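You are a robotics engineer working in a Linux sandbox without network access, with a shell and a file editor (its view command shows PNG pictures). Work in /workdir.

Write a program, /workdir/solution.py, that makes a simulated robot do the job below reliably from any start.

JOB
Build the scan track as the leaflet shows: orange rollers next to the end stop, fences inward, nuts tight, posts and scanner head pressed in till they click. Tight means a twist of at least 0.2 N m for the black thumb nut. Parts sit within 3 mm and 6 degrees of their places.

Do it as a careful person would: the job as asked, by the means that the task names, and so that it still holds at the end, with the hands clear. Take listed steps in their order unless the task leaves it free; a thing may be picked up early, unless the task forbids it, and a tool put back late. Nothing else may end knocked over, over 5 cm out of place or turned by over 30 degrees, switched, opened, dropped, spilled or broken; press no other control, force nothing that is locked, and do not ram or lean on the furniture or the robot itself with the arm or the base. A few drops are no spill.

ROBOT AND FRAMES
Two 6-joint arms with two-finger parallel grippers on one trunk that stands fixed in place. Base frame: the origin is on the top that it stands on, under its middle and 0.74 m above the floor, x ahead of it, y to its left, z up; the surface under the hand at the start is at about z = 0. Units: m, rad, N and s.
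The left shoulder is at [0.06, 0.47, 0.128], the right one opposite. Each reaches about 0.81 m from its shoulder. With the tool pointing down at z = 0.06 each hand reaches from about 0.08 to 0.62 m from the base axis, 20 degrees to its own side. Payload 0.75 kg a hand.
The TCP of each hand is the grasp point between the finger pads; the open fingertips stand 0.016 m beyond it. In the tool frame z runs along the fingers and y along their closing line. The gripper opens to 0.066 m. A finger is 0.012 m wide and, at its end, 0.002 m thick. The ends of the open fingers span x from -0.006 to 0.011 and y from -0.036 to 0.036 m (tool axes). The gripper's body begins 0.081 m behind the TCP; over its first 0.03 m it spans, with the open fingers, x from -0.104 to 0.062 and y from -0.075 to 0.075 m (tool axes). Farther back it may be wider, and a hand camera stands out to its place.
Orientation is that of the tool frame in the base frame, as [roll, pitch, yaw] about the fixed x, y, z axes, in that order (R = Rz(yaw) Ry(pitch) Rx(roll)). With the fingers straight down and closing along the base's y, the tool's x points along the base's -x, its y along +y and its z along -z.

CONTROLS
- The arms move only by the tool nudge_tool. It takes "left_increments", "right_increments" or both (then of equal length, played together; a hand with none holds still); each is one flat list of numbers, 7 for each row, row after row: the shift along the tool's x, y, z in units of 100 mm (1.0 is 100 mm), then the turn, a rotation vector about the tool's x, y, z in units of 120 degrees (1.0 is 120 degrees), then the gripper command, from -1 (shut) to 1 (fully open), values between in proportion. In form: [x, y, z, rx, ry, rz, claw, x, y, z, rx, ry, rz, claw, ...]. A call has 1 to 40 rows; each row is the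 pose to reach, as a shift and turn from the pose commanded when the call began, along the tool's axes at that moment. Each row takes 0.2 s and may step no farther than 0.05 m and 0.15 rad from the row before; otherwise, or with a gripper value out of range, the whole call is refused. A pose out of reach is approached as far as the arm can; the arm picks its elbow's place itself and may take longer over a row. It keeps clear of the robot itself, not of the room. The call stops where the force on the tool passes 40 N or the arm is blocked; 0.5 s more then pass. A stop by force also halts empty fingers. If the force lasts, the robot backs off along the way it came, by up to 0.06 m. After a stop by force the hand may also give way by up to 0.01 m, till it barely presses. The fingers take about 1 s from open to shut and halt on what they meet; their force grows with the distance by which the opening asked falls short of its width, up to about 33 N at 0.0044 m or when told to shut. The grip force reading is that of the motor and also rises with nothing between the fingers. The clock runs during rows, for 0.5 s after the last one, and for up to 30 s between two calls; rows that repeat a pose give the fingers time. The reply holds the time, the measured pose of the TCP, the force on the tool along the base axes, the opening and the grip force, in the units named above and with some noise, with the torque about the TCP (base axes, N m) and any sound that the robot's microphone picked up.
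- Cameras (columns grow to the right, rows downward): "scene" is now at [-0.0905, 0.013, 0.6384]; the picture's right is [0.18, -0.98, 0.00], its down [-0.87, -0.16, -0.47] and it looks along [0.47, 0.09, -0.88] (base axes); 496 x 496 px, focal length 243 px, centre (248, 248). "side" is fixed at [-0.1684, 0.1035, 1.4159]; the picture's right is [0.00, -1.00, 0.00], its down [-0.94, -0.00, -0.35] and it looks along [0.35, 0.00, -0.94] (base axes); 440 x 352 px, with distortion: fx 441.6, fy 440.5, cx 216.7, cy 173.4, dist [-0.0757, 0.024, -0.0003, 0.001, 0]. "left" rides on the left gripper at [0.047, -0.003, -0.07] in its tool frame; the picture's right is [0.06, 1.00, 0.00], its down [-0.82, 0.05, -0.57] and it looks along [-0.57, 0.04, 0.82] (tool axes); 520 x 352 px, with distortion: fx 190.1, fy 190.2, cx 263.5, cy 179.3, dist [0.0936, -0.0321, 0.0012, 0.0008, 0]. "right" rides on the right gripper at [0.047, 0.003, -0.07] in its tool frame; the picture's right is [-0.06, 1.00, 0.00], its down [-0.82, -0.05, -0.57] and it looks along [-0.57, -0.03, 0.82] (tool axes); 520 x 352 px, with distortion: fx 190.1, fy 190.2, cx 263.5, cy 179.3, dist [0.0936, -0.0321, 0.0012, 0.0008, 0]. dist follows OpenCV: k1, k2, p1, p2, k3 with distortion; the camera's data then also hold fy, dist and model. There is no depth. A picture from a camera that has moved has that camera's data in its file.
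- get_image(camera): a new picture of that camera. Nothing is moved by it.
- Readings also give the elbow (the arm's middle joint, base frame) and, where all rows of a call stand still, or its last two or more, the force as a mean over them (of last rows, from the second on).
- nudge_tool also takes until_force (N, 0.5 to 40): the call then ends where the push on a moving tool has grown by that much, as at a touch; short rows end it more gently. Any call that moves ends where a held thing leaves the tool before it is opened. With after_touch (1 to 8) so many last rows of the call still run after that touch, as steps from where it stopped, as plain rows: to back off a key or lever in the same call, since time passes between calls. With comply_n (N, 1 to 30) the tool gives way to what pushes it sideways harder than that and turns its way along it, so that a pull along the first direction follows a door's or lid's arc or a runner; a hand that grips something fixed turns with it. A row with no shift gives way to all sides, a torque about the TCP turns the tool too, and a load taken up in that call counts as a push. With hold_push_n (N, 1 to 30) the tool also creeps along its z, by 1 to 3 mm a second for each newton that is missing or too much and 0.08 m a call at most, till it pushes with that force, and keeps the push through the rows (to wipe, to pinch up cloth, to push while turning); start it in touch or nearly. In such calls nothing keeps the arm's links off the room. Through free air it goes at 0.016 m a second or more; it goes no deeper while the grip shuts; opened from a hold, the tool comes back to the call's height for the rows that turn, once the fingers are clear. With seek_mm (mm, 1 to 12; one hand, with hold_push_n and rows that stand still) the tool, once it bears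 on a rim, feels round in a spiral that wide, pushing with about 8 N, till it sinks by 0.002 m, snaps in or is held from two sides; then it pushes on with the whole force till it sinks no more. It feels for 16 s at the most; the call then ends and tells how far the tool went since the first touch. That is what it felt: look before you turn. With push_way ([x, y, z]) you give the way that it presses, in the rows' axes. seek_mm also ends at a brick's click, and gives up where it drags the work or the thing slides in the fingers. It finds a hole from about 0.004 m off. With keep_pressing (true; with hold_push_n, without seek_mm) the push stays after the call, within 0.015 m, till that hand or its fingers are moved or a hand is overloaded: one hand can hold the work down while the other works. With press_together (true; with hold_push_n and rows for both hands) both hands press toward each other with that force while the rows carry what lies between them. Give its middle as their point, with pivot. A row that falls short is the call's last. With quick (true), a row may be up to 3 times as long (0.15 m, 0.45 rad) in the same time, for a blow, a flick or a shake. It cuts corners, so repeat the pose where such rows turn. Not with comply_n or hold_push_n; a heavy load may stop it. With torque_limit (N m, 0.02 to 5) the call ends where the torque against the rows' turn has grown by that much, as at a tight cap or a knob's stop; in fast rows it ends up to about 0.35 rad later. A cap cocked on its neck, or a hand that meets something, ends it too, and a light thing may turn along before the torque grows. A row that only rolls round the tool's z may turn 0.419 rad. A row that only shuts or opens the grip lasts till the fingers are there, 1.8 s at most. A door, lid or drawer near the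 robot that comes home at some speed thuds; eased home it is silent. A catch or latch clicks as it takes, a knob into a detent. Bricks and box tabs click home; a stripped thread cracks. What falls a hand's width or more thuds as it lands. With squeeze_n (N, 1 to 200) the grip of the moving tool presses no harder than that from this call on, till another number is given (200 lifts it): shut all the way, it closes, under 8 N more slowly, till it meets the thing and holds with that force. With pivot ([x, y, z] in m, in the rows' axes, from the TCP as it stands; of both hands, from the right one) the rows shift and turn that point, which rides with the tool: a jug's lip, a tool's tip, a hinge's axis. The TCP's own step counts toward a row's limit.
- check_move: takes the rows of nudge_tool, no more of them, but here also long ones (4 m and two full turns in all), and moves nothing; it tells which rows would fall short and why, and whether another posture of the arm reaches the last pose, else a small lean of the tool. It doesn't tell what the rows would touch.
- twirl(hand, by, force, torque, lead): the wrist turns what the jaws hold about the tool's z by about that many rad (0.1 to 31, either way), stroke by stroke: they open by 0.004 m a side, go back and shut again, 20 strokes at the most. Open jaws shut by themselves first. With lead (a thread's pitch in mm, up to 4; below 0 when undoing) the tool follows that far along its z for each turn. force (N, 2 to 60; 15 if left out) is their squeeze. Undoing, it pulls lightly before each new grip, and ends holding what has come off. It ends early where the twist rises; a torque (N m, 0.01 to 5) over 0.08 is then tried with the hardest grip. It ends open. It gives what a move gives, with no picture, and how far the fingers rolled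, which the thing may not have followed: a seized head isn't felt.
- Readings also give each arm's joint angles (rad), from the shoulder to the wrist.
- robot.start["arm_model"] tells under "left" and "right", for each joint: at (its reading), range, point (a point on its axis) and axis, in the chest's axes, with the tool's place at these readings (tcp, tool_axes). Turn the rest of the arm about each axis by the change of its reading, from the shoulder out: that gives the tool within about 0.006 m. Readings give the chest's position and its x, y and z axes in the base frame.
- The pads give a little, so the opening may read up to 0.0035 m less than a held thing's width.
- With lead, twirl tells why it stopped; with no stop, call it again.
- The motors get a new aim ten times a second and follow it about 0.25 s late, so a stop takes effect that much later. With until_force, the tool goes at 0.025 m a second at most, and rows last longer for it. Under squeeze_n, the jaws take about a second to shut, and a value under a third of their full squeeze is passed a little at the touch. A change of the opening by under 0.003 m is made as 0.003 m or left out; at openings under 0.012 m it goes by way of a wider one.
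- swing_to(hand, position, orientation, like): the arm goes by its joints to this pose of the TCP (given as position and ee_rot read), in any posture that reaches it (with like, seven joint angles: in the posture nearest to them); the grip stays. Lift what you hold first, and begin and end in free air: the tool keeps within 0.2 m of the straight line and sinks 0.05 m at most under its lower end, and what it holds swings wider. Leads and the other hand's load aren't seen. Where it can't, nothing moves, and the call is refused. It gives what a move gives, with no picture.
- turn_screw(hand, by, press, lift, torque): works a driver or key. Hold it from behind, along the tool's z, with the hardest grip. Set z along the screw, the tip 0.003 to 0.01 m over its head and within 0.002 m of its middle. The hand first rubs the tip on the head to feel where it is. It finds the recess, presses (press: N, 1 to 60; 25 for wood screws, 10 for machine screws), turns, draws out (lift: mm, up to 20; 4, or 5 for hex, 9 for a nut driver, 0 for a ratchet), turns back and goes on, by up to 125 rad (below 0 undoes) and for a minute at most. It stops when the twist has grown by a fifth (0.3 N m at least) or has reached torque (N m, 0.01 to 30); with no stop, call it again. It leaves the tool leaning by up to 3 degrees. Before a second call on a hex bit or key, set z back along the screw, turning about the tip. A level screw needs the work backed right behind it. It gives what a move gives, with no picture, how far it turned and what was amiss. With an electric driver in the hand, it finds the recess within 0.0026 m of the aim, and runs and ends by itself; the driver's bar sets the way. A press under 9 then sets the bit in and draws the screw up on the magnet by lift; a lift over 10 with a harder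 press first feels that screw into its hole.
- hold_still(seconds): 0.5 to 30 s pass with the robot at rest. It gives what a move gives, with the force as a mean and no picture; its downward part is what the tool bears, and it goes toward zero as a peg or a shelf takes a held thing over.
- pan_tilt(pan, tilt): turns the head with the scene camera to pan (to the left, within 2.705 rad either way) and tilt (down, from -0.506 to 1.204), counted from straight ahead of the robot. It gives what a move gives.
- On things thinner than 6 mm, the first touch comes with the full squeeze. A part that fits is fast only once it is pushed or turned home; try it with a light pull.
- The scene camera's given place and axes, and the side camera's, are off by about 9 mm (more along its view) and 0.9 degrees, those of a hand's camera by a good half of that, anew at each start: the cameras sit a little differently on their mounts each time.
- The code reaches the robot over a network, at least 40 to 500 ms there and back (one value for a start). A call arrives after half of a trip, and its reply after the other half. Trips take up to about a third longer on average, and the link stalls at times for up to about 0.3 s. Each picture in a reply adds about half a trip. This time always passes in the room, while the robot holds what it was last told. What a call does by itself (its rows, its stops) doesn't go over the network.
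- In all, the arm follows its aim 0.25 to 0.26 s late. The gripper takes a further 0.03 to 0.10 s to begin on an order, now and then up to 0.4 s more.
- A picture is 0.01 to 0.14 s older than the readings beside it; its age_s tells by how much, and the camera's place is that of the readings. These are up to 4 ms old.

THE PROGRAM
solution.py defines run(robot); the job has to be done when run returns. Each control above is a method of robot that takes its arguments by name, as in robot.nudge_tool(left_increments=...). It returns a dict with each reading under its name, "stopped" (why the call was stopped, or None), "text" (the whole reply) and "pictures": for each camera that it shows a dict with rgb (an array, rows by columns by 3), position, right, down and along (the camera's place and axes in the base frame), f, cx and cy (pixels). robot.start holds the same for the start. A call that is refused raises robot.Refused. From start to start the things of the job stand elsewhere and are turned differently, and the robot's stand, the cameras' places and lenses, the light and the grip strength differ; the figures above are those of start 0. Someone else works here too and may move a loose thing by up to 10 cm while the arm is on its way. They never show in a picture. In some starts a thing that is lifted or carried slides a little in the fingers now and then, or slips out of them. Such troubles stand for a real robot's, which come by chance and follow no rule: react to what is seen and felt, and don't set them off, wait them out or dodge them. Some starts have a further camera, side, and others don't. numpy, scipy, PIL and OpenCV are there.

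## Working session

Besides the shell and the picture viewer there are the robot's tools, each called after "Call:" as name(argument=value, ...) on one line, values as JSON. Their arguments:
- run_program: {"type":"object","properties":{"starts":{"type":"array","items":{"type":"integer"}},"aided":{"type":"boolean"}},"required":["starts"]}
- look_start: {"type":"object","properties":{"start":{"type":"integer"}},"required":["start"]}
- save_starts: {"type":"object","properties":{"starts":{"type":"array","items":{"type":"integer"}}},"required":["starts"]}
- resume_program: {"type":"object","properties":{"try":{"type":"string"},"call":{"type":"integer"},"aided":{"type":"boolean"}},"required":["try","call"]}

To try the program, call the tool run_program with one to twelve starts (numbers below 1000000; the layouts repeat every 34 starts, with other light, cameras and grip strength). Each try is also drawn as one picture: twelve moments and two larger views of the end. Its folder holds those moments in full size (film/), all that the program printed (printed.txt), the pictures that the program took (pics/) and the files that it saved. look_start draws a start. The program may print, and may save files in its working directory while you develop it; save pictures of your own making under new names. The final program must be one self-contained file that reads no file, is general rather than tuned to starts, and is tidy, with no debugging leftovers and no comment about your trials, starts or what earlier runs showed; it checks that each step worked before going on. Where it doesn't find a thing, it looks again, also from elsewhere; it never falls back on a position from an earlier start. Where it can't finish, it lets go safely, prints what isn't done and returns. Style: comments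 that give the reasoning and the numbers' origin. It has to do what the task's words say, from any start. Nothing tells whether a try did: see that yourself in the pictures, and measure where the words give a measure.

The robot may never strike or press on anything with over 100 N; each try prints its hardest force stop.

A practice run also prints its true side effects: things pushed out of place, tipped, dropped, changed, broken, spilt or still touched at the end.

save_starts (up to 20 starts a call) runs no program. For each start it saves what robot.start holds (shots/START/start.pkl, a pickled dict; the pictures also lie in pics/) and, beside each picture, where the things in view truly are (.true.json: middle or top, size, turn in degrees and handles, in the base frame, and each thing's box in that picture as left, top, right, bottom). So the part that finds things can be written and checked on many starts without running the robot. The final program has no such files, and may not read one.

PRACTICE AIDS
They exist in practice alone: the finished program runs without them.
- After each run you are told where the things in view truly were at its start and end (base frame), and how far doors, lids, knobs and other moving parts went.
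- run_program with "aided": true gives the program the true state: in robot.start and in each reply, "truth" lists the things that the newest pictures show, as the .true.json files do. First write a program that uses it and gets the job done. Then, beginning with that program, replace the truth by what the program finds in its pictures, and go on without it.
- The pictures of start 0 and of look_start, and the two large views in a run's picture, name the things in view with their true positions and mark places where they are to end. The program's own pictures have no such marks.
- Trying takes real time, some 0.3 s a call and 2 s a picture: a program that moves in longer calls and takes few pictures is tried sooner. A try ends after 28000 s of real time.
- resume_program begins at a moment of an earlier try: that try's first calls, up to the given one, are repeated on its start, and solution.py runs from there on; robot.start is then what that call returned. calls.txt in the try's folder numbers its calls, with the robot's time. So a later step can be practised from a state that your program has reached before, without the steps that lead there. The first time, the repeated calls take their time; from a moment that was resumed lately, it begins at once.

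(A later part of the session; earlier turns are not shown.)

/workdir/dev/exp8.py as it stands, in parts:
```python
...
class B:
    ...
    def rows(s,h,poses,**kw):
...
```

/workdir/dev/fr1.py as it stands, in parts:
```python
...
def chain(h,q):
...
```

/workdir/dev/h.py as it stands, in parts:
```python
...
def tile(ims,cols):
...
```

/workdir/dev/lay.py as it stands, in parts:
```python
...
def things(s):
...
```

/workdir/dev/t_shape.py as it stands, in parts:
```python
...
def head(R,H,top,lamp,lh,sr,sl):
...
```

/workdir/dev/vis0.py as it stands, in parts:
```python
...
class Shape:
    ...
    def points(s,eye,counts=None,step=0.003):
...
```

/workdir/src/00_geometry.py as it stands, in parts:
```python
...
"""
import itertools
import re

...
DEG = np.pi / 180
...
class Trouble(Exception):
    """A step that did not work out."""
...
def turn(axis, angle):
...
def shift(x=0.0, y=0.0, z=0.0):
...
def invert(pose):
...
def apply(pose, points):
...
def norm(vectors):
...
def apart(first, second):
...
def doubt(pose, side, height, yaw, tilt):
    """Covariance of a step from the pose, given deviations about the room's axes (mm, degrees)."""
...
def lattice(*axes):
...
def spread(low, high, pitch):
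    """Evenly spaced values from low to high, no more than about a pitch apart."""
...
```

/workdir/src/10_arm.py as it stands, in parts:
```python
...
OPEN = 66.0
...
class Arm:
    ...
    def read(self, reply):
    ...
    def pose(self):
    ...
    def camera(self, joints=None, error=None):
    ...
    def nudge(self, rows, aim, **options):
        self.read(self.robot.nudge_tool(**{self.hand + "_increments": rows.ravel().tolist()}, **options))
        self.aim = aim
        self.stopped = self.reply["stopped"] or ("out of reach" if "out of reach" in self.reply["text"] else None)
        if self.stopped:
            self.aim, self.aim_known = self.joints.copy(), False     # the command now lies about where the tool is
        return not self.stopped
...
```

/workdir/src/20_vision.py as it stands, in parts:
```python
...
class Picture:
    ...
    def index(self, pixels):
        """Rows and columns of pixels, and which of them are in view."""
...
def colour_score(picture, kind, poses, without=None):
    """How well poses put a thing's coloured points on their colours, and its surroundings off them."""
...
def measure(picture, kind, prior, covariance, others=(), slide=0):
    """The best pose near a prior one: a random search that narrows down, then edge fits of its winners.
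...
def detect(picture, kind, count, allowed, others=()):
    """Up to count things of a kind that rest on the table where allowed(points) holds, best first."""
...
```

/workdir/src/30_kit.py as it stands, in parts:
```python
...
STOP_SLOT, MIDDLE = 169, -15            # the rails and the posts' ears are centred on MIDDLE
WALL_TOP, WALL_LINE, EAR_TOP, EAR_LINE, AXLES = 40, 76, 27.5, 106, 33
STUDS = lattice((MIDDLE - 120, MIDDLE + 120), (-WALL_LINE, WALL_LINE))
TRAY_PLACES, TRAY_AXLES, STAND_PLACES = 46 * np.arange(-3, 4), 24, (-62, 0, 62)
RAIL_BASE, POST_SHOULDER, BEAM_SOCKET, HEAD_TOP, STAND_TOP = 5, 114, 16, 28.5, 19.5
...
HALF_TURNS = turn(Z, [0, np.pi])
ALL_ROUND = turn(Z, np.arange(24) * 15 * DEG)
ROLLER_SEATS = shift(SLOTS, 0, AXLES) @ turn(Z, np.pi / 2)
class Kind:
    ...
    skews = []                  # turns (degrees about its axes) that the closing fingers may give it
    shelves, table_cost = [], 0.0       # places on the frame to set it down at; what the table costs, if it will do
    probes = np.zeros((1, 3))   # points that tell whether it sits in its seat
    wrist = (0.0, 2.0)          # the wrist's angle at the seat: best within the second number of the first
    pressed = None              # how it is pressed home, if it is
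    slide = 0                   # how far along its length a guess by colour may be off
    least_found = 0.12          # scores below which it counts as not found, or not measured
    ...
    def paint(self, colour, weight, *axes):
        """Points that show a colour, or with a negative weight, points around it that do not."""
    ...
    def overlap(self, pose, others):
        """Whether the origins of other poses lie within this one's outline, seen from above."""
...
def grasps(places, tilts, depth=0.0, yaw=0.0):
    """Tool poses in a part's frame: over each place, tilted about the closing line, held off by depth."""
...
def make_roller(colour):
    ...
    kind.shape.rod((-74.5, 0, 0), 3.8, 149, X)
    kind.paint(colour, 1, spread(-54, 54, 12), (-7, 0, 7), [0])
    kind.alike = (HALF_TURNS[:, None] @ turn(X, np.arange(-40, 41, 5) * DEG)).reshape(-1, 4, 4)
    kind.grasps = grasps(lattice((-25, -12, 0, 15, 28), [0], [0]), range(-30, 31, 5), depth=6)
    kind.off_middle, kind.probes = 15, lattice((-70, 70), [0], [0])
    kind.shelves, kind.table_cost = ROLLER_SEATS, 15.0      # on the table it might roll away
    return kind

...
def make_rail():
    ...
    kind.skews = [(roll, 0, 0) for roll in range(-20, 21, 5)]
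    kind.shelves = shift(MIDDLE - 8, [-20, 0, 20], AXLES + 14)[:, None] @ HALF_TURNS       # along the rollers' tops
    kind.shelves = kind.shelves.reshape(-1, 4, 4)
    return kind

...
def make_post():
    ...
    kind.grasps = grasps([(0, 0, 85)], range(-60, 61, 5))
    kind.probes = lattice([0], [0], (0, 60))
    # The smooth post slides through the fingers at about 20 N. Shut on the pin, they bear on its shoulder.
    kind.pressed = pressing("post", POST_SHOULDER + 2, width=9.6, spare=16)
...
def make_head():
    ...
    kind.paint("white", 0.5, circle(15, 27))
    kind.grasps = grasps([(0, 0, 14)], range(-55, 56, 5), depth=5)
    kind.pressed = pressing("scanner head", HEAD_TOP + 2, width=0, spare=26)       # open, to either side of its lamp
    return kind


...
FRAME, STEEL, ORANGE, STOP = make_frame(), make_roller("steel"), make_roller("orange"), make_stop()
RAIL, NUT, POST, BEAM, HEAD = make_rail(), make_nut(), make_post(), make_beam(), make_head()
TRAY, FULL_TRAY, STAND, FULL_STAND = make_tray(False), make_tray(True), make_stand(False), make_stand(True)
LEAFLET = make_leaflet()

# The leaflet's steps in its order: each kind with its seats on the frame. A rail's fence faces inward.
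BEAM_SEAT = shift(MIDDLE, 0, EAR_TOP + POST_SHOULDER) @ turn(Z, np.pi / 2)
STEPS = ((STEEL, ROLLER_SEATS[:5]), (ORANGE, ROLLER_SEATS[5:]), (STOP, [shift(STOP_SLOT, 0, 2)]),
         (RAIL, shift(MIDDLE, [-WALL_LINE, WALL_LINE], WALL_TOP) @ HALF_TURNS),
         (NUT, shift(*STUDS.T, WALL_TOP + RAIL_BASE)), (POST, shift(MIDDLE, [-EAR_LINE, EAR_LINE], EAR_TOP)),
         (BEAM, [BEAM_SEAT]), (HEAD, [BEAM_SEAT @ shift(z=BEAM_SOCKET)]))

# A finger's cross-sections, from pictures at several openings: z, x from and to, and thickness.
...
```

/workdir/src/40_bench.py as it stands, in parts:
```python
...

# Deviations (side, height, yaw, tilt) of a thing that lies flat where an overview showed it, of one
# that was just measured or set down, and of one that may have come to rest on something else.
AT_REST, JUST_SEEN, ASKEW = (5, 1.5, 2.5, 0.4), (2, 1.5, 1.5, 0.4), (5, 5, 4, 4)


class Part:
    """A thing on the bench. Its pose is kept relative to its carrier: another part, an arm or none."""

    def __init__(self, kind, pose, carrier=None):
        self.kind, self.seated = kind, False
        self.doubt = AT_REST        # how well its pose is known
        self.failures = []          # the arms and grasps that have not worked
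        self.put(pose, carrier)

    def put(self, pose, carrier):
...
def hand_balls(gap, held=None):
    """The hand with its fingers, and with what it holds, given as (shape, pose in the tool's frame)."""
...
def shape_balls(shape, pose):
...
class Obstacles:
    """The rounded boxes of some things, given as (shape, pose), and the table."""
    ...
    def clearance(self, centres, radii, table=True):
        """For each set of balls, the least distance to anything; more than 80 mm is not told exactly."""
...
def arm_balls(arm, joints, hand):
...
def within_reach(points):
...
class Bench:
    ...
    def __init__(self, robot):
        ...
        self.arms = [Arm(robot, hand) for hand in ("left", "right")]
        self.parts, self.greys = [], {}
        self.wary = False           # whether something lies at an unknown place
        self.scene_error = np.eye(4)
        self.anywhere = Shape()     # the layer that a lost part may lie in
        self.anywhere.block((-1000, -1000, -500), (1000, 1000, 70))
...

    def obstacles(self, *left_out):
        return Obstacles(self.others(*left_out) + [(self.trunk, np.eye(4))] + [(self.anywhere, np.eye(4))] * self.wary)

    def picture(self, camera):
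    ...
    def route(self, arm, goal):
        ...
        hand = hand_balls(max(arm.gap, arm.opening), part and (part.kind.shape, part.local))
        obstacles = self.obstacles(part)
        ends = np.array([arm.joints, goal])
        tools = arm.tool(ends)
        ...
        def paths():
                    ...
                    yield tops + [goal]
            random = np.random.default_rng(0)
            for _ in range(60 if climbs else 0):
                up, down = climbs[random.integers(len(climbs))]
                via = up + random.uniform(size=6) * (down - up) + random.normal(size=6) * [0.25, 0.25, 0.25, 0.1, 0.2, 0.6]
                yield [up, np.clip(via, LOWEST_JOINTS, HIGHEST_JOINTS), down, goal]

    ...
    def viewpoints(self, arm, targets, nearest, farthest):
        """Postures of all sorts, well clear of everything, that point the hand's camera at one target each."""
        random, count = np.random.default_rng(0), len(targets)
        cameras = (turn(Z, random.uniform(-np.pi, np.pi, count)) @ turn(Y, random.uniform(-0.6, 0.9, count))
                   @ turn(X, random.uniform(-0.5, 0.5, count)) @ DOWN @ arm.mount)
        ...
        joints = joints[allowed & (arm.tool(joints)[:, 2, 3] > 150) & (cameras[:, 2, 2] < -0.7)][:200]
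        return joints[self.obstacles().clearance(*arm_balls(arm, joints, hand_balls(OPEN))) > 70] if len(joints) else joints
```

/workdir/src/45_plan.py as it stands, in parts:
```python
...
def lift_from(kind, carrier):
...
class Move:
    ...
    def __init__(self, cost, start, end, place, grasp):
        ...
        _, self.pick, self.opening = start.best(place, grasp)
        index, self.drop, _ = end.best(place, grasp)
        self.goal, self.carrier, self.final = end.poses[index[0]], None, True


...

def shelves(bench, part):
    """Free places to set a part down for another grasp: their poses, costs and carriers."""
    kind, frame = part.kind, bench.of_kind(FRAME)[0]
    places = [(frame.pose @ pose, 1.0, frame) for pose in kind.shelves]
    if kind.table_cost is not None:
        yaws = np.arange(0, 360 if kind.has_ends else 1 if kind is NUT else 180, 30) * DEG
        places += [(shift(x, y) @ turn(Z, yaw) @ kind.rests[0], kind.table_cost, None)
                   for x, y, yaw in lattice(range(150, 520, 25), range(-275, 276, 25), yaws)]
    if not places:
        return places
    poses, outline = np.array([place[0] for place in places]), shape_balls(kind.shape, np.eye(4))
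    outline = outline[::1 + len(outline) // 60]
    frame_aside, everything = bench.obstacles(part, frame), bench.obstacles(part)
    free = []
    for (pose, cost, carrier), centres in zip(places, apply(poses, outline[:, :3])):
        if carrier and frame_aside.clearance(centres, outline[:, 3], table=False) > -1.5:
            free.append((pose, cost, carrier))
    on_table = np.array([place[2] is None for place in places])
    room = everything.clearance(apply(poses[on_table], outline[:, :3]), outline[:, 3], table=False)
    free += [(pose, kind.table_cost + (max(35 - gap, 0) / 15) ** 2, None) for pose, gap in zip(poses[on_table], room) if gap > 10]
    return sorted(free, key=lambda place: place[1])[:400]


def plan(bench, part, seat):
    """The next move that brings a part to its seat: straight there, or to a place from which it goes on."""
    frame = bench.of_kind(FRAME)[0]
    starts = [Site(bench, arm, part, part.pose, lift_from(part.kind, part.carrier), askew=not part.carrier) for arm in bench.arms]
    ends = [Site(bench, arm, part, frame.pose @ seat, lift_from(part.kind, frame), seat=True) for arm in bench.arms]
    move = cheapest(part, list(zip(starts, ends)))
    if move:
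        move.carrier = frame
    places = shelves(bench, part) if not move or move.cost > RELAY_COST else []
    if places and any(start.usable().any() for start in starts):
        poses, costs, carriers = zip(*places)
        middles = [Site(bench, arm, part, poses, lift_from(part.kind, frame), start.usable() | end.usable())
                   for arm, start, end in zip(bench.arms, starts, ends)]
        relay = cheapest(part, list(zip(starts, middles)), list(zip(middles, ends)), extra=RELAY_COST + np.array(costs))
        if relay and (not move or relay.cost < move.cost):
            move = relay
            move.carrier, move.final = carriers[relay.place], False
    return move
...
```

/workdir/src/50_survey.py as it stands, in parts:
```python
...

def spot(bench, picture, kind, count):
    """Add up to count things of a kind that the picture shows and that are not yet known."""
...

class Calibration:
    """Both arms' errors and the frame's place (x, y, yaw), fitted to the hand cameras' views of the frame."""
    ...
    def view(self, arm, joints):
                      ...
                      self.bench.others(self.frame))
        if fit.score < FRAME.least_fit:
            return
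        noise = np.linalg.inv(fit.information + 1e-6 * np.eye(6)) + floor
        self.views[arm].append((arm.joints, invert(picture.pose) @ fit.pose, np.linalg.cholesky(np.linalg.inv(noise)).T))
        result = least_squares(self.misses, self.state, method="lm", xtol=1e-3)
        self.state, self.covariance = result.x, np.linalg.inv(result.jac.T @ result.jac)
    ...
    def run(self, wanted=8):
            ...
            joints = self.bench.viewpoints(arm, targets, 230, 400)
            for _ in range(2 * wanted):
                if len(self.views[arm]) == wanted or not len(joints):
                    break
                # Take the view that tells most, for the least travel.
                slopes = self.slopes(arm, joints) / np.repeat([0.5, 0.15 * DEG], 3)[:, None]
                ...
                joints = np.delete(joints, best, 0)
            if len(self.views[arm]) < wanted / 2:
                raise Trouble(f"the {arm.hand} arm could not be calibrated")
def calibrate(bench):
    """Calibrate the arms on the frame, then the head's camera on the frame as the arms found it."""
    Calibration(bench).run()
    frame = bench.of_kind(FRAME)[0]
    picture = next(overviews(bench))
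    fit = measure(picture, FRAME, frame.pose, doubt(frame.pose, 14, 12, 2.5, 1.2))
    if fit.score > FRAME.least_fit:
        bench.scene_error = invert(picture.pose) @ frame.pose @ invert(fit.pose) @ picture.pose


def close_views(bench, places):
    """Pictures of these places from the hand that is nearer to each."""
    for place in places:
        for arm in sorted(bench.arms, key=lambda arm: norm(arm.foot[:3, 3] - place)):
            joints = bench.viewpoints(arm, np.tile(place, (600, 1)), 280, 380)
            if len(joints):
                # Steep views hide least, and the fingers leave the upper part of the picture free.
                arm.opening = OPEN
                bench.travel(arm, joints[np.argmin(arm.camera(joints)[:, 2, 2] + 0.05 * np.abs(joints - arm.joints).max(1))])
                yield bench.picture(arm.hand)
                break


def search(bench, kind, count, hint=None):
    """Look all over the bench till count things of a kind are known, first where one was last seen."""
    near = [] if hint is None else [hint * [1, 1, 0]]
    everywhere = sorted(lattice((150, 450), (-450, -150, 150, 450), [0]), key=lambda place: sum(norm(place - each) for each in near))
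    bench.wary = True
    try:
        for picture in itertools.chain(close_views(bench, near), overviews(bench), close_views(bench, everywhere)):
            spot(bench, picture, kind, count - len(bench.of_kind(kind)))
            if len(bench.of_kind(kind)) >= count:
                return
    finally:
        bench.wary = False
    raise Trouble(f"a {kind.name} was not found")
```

```bash
cd /workdir && cp -r src /tmp/src_ctx5 && python3 - <<'EOF'
def sub(p,pairs):
    s=open(p).read()
    for a,b in pairs:
        assert s.count(a)==1,(p,a,s.count(a))
        s=s.replace(a,b)
    open(p,'w').write(s)
sub('src/10_arm.py',[
('''        self.read(self.robot.nudge_tool(**{self.hand + "_increments": rows.ravel().tolist()}, **options))
''','''        try:
            self.read(self.robot.nudge_tool(**{self.hand + "_increments": rows.ravel().tolist()}, **options))
        except self.robot.Refused as refusal:
            raise Trouble(f"a move of the {self.hand} arm was refused: {refusal}") from None
'''),
])
sub('src/30_kit.py',[
('''    shelves, table_cost = [], 0.0       # places on the frame to set it down at; what the table costs, if it will do
''','''    shelves = None, []          # a kind of carrier, and places on it to set the part down at
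    table_cost = 0.0            # what it costs to set it down on the table, if that will do
'''),
('''    pressed = None              # how it is pressed home, if it is
''','''    pressed, proud = None, 0.0  # how it is pressed home, if it is, and how high it may stand till then
'''),
('''    kind.shelves, kind.table_cost = ROLLER_SEATS, 15.0      # on the table it might roll away
''','''    kind.shelves, kind.table_cost = ("frame", ROLLER_SEATS), 15.0       # on the table it might roll away
'''),
('''    kind.paint(colour, 1, spread(-54, 54, 12), (-7, 0, 7), [0])
''','''    kind.paint(colour, 1, spread(-54, 54, 12), (-7, 0, 7), [0])
    if colour != "orange":
        kind.paint("orange", -1, spread(-54, 54, 12), [0], [0])
'''),
('''    kind.shelves = shift(MIDDLE - 8, [-20, 0, 20], AXLES + 14)[:, None] @ HALF_TURNS       # along the rollers' tops
    kind.shelves = kind.shelves.reshape(-1, 4, 4)
''','''    on_rollers = shift(MIDDLE - 8, [-20, 0, 20], AXLES + 14)[:, None] @ HALF_TURNS
    kind.shelves = "frame", on_rollers.reshape(-1, 4, 4)
'''),
('''    kind.probes = lattice([0], [0], (0, 60))
''','''    kind.probes, kind.rests = lattice([0], [0], (0, 60)), [shift(z=15.3)]
    kind.shelves, kind.proud = ("stand", shift(0, STAND_PLACES[::2], STAND_TOP)), 2.5
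'''),
('''    kind.grasps = grasps([(0, 0, 14)], range(-55, 56, 5), depth=5)
''','''    kind.grasps = grasps([(0, 0, 14)], range(-55, 56, 5), depth=5)
    kind.rests = [shift(z=17)]
    kind.shelves, kind.proud = ("stand", [shift(z=STAND_TOP)]), 6.5
'''),
('''# The leaflet's steps in its order: each kind with its seats on the frame. A rail's fence faces inward.
BEAM_SEAT = shift(MIDDLE, 0, EAR_TOP + POST_SHOULDER) @ turn(Z, np.pi / 2)
STEPS = ((STEEL, ROLLER_SEATS[:5]), (ORANGE, ROLLER_SEATS[5:]), (STOP, [shift(STOP_SLOT, 0, 2)]),
         (RAIL, shift(MIDDLE, [-WALL_LINE, WALL_LINE], WALL_TOP) @ HALF_TURNS),
         (NUT, shift(*STUDS.T, WALL_TOP + RAIL_BASE)), (POST, shift(MIDDLE, [-EAR_LINE, EAR_LINE], EAR_TOP)),
         (BEAM, [BEAM_SEAT]), (HEAD, [BEAM_SEAT @ shift(z=BEAM_SOCKET)]))
''','''# The leaflet's steps in its order: each kind, what carries it, and its seats there. A rail's fence faces inward.
STEPS = ((STEEL, FRAME, ROLLER_SEATS[:5]), (ORANGE, FRAME, ROLLER_SEATS[5:]), (STOP, FRAME, [shift(STOP_SLOT, 0, 2)]),
         (RAIL, FRAME, shift(MIDDLE, [-WALL_LINE, WALL_LINE], WALL_TOP) @ HALF_TURNS),
         (NUT, FRAME, shift(*STUDS.T, WALL_TOP + RAIL_BASE)), (POST, FRAME, shift(MIDDLE, [-EAR_LINE, EAR_LINE], EAR_TOP)),
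         (BEAM, FRAME, [shift(MIDDLE, 0, EAR_TOP + POST_SHOULDER) @ turn(Z, np.pi / 2)]),
         (HEAD, BEAM, [shift(z=BEAM_SOCKET)]))
'''),
])
sub('src/40_bench.py',[
('''# Deviations (side, height, yaw, tilt) of a thing that lies flat where an overview showed it, of one
# that was just measured or set down, and of one that may have come to rest on something else.
AT_REST, JUST_SEEN, ASKEW = (5, 1.5, 2.5, 0.4), (2, 1.5, 1.5, 0.4), (5, 5, 4, 4)
''','''# Deviations (side, height, yaw, tilt) of a thing that lies flat where an overview showed it, of one that
# was just measured or set down, of one that may have come to rest on something else, and of the frame.
AT_REST, JUST_SEEN, ASKEW, STEADY = (5, 1.5, 2.5, 0.4), (2, 1.5, 1.5, 0.4), (5, 5, 4, 4), (1.0, 0.5, 0.3, 0.1)
'''),
('''    """A thing on the bench. Its pose is kept relative to its carrier: another part, an arm or none."""

    def __init__(self, kind, pose, carrier=None):
        self.kind, self.seated = kind, False
        self.doubt = AT_REST        # how well its pose is known
        self.failures = []          # the arms and grasps that have not worked
        self.put(pose, carrier)
''','''    """A thing on the bench, or a place for one. Its pose is kept relative to its carrier: a part, an arm or none."""

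    def __init__(self, kind, pose, carrier=None):
        self.kind = kind
        self.doubt = AT_REST        # how well its pose is known
        self.origin = None          # the place that it last rested at
        self.seat = None            # the place on the track that it has taken
        self.fast = False           # whether it has clicked or come tight there
        self.rolled = 0.0           # how far it has been screwed on
        self.failures = []          # the arms and grasps that have not worked
        self.put(pose, carrier)
'''),
('''        self.parts, self.greys = [], {}
        self.wary = False           # whether something lies at an unknown place
        self.scene_error = np.eye(4)
''','''        self.parts, self.lost = [], []
        self.greys, self.scene_error = {}, np.eye(4)
        self.random = np.random.default_rng(0)
'''),
('''    def obstacles(self, *left_out):
        return Obstacles(self.others(*left_out) + [(self.trunk, np.eye(4))] + [(self.anywhere, np.eye(4))] * self.wary)
''','''    def obstacles(self, *left_out, wary=False):
        layer = [(self.anywhere, np.eye(4))] if wary and self.lost else []
        return Obstacles(self.others(*left_out) + [(self.trunk, np.eye(4))] + layer)

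    def lose(self, part):
        if not isinstance(part.carrier, Arm):
            part.origin = Part(part.kind, part.pose, part.carrier)
        part.put(part.pose, None)
        self.parts.remove(part)
        self.lost.append(part)

    def find(self, part, pose, carrier):
        part.put(pose, carrier)
        part.doubt, part.failures = AT_REST, []
        self.lost.remove(part)
        self.parts.append(part)
'''),
('''        obstacles = self.obstacles(part)
''','''        obstacles = self.obstacles(part, wary=True)
'''),
('''            random = np.random.default_rng(0)
            for _ in range(60 if climbs else 0):
                up, down = climbs[random.integers(len(climbs))]
                via = up + random.uniform(size=6) * (down - up) + random.normal(size=6) * [0.25, 0.25, 0.25, 0.1, 0.2, 0.6]
''','''            for _ in range(60 if climbs else 0):
                up, down = climbs[self.random.integers(len(climbs))]
                via = up + self.random.uniform(size=6) * (down - up) + self.random.normal(0, [0.25, 0.25, 0.25, 0.1, 0.2, 0.6])
'''),
('''        random, count = np.random.default_rng(0), len(targets)
''','''        random, count = self.random, len(targets)
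'''),
('''        return joints[self.obstacles().clearance(*arm_balls(arm, joints, hand_balls(OPEN))) > 70] if len(joints) else joints
''','''        return joints[self.obstacles(wary=True).clearance(*arm_balls(arm, joints, hand_balls(OPEN))) > 70]
'''),
])
s=open('src/45_plan.py').read()
a=s.index('def shelves(')
s=s[:a]+'''def shelves(bench, part):
    """Free places to set a part down at, the best first: their poses, costs and carriers."""
    kind, places = part.kind, []
    outline = shape_balls(kind.shape, np.eye(4))
    outline = outline[::1 + len(outline) // 60]

    def room(poses, *left_out):
        return bench.obstacles(part, *left_out).clearance(apply(poses, outline[:, :3]), outline[:, 3], table=False)

    for carrier in bench.parts:
        if carrier.kind.name == kind.shelves[0]:
            poses = carrier.pose @ kind.shelves[1]
            places += [(pose, 1.0, carrier) for pose in poses[room(poses, carrier) > -1.5]]
    if kind.table_cost is not None:
        yaws = np.arange(0, 360 if kind.has_ends else 1 if kind.alike is ALL_ROUND else 180, 30) * DEG
        x, y, yaw = lattice(range(150, 520, 25), range(-275, 276, 25), yaws).T
        poses = shift(x, y) @ turn(Z, yaw) @ kind.rests[0]
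        places += [(pose, kind.table_cost + (max(35 - gap, 0) / 15) ** 2, None) for pose, gap in zip(poses, room(poses)) if gap > 10]
    return sorted(places, key=lambda place: place[1])[:400]


def plan(bench, part, seat):
    """The next move that brings a part to its seat: straight there, or to a place from which it goes on."""
    lift = lift_from(part.kind, seat.carrier)
    starts = [Site(bench, arm, part, part.pose, lift_from(part.kind, part.carrier), askew=not part.carrier) for arm in bench.arms]
    ends = [Site(bench, arm, part, seat.pose, lift, seat=True) for arm in bench.arms]
    move = cheapest(part, list(zip(starts, ends)))
    if move:
        move.goal = seat
    places = shelves(bench, part) if not move or move.cost > RELAY_COST else []
    if places and any(start.usable().any() for start in starts):
        poses, costs, carriers = zip(*places)
        middles = [Site(bench, arm, part, poses, lift, start.usable() | end.usable())
                   for arm, start, end in zip(bench.arms, starts, ends)]
        relay = cheapest(part, list(zip(starts, middles)), list(zip(middles, ends)), extra=RELAY_COST + np.array(costs))
        if relay and (not move or relay.cost < move.cost):
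            move = relay
            move.goal = Part(part.kind, poses[relay.place], carriers[relay.place])
    return move


def plan_fastening(bench, part):
    """The hand and grasp to press a seated part home with, or to tighten it."""
    sites = [Site(bench, arm, part, part.pose, 0, seat=True, kind=part.kind.pressed) for arm in bench.arms]
    return cheapest(part, list(zip(sites, sites)))


def plan_set_down(bench, part, arm, spoilt):
    """Where to put a part down as it lies in the fingers: where it came from, or else on a free place."""
    held = copy.copy(part.kind)
    held.grasps = invert(part.local)[None]
    places = [(part.origin.pose, 0.0, part.origin.carrier)] + shelves(bench, part)
    poses, costs, carriers = zip(*places)
    site = Site(bench, arm, part, poses, lift_from(part.kind, True), kind=held)
    costs = np.add(costs, [apart(pose, part.pose) / 100 + 100 * any(apart(pose, each.pose) < 20 for each in spoilt) for pose in poses])
    move = cheapest(part, [(site, site)], extra=costs)
    if move:
        move.goal = Part(part.kind, poses[move.place], carriers[move.place])
    return move
'''
s=s.replace('''        index, self.drop, _ = end.best(place, grasp)
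        self.goal, self.carrier, self.final = end.poses[index[0]], None, True
''','''        self.drop, self.goal = end.best(place, grasp)[1], None
''')
open('src/45_plan.py','w').write(s)
sub('src/00_geometry.py',[('import itertools\n','import copy\nimport itertools\n')])

s=open('src/50_survey.py').read()
a=s.index('def spot('); b=s.index('class Calibration')
s=s[:a]+'''def stock(bench, holder, picture):
    """Add what a holder starts with: rollers, of which the two most orange are such, or the posts and the head."""
    if holder.kind is TRAY:
        poses = holder.pose @ shift(TRAY_PLACES, 0, TRAY_AXLES) @ turn(Z, np.pi / 2)
        ranks = np.argsort(np.argsort(-colour_score(picture, ORANGE, poses)))
        bench.parts += [Part(ORANGE if rank < 2 else STEEL, pose, holder) for rank, pose in zip(ranks, poses)]
    if holder.kind is STAND:
        bench.parts += [Part(POST if y else HEAD, holder.pose @ shift(0, y, STAND_TOP), holder) for y in STAND_PLACES]


def look_for_lost(bench, picture):
    """Take up what lost things the picture shows, in their order, so that small ones are not looked for on large ones."""
    for kind in dict.fromkeys(part.kind for part in bench.lost):
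        lost = [part for part in bench.lost if part.kind is kind]
        flat = bench.of_kind(FRAME, TRAY, STAND, LEAFLET, BEAM, kind)

        def free(points):
            taken = [part.kind.overlap(part.pose, shift(*points.T)) for part in flat]
            return within_reach(points) & ~np.any(taken, axis=0)

        new = not lost[0].origin
        looks = {TRAY: FULL_TRAY, STAND: FULL_STAND}.get(kind, kind) if new else kind
        for part, fit in zip(lost, detect(picture, looks, len(lost), free, bench.others())):
            # A holder that was only pushed aside keeps its ends, and so the order of what it holds.
            turned = kind is STAND and fit.pose[:3, X] @ part.pose[:3, X] < 0
            bench.find(part, fit.pose @ HALF_TURNS[int(turned)], None)
            if new:
                stock(bench, part, picture)


def survey(bench):
    """Find everything anew. What the overviews do not show stays on the list of lost things."""
    kinds = [FRAME, LEAFLET, TRAY, STAND] + [RAIL] * 2 + [STOP, BEAM] + [NUT] * 4
    bench.parts, bench.lost = [], [Part(kind, shift(350)) for kind in kinds]
    for picture in overviews(bench):
        look_for_lost(bench, picture)
        if not bench.lost:
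            break
    bench.lost = [part for part in bench.lost if part.kind is not LEAFLET]      # it is only something to keep clear of
    if not bench.of_kind(FRAME):
        raise Trouble("the track frame was not found")


'''+s[b:]
a=s.index('def close_views(')
s=s[:a]+'''def close_views(bench, places):
    """Pictures of these places from the hand that is nearer to each, each from a side of its own."""
    for place in places:
        for arm in sorted(bench.arms, key=lambda arm: norm(arm.foot[:3, 3] - place)):
            joints = bench.viewpoints(arm, np.tile(place, (600, 1)), 260, 360)
            if len(joints):
                # Steep views hide least.
                arm.opening = OPEN
                bench.travel(arm, joints[np.argmin(arm.camera(joints)[:, 2, 2] + bench.random.uniform(0, 0.2, len(joints)))])
                yield bench.picture(arm.hand)
                break


def search(bench):
    """Look all over the bench till nothing is lost, first where the first lost thing was last known to be."""
    if not bench.lost:
        return
    hint = bench.lost[0].pose[:3, 3] * [1, 1, 0]
    everywhere = sorted(lattice((150, 450), (-450, -150, 150, 450), [0]), key=lambda place: norm(place - hint))
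    for count, picture in enumerate(itertools.chain(close_views(bench, [hint] * 3), overviews(bench), close_views(bench, everywhere))):
        # It may only have been hard to see, or have dropped back to where it was taken from.
        for part in [part for part in bench.lost if part.origin and count < 3]:
            place = part.origin
            fit = measure(picture, part.kind, place.pose, doubt(place.pose, *ASKEW), bench.others(), part.kind.slide)
            if fit.score > part.kind.least_fit and fit.support.mean() > 0.36:
                bench.find(part, fit.pose, place.carrier)
        look_for_lost(bench, picture)
        if not bench.lost:
            return
    raise Trouble(f"a {bench.lost[0].kind.name} was not found")
'''
s=s.replace('''            for _ in range(2 * wanted):
                if len(self.views[arm]) == wanted or not len(joints):
                    break
''','''            for tried in range(len(joints)):
                if len(self.views[arm]) == wanted or tried > len(self.views[arm]) + 3:
                    break
''').replace("if len(self.views[arm]) < wanted / 2:","if len(self.views[arm]) < wanted - 2:")
s=s.replace('''    """Calibrate the arms on the frame, then the head's camera on the frame as the arms found it."""
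    Calibration(bench).run()
''','''    """Calibrate the arms on the frame, and the head's camera on the frame as the arms found it; then survey again."""
    survey(bench)
    Calibration(bench).run()
''').replace('''    if fit.score > FRAME.least_fit:
        bench.scene_error = invert(picture.pose) @ frame.pose @ invert(fit.pose) @ picture.pose
''','''    if fit.score < FRAME.least_fit:
        raise Trouble("the frame is not where the hands saw it")
    bench.scene_error = bench.scene_error @ invert(picture.pose) @ frame.pose @ invert(fit.pose) @ picture.pose
    survey(bench)
''')
open('src/50_survey.py','w').write(s)
EOF
grep -h "fit frame" runs/0{09,13,14,15}*/dev.log | awk '{n=substr($1,2)+0; if (n>=39 && n<=62) print}' | grep -n . | awk '{print $1, $(NF-6),$(NF-5)}' | head -0; for d in runs/009* runs/015*; do grep -B1 -m8 "detect frame" $d/dev.log | grep "fit frame" | cut -c1-175; done
```

```text
#42   fit frame (235.9 190.8 -4.7|yaw 179.1 tilt 0.2) moved [-3.8 4.2 -9.7|0.2 -0.2 -1.1] sd [0.6 0.5 1.2|0.4 0.3 0.1] score 0.58 [0.6  0.58 0.63] col 0.97
#42   fit frame (331.8 -32.6 -3.9|yaw -97.8 tilt 0.5) moved [-14.1 -1.8 -8.9|-0.1 0.5 0.3] sd [0.3 0.8 1.1|0.3 0.3 0.2] score 0.61 [0.61 0.66 0.66] col 0.95
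#42   fit frame (354.8 29.5 11.4|yaw -90.2 tilt 1.1) moved [15.4 -2.8 6.4|0.7 -0.8 -0.7] sd [0.2 0.8 1.0|0.3 0.3 0.2] score 0.59 [0.59 0.6  0.61] col 0.92
#42   fit frame (216.8 -41.5 14.6|yaw -94.3 tilt 0.3) moved [-1.6 -17.3 9.6|-0.2 0.2 -0.1] sd [0.2 0.6 1.0|0.3 0.3 0.1] score 0.58 [0.58 0.63 0.63] col 0.96grep: runs/009*/dev.log: No such file or directory
grep: runs/009_start0/dev.log: No such file or directory
grep: runs/009_start19/dev.log: No such file or directory
grep: runs/009_start2/dev.log: No such file or directory
grep: runs/009_start23/dev.log: No such file or directory
```

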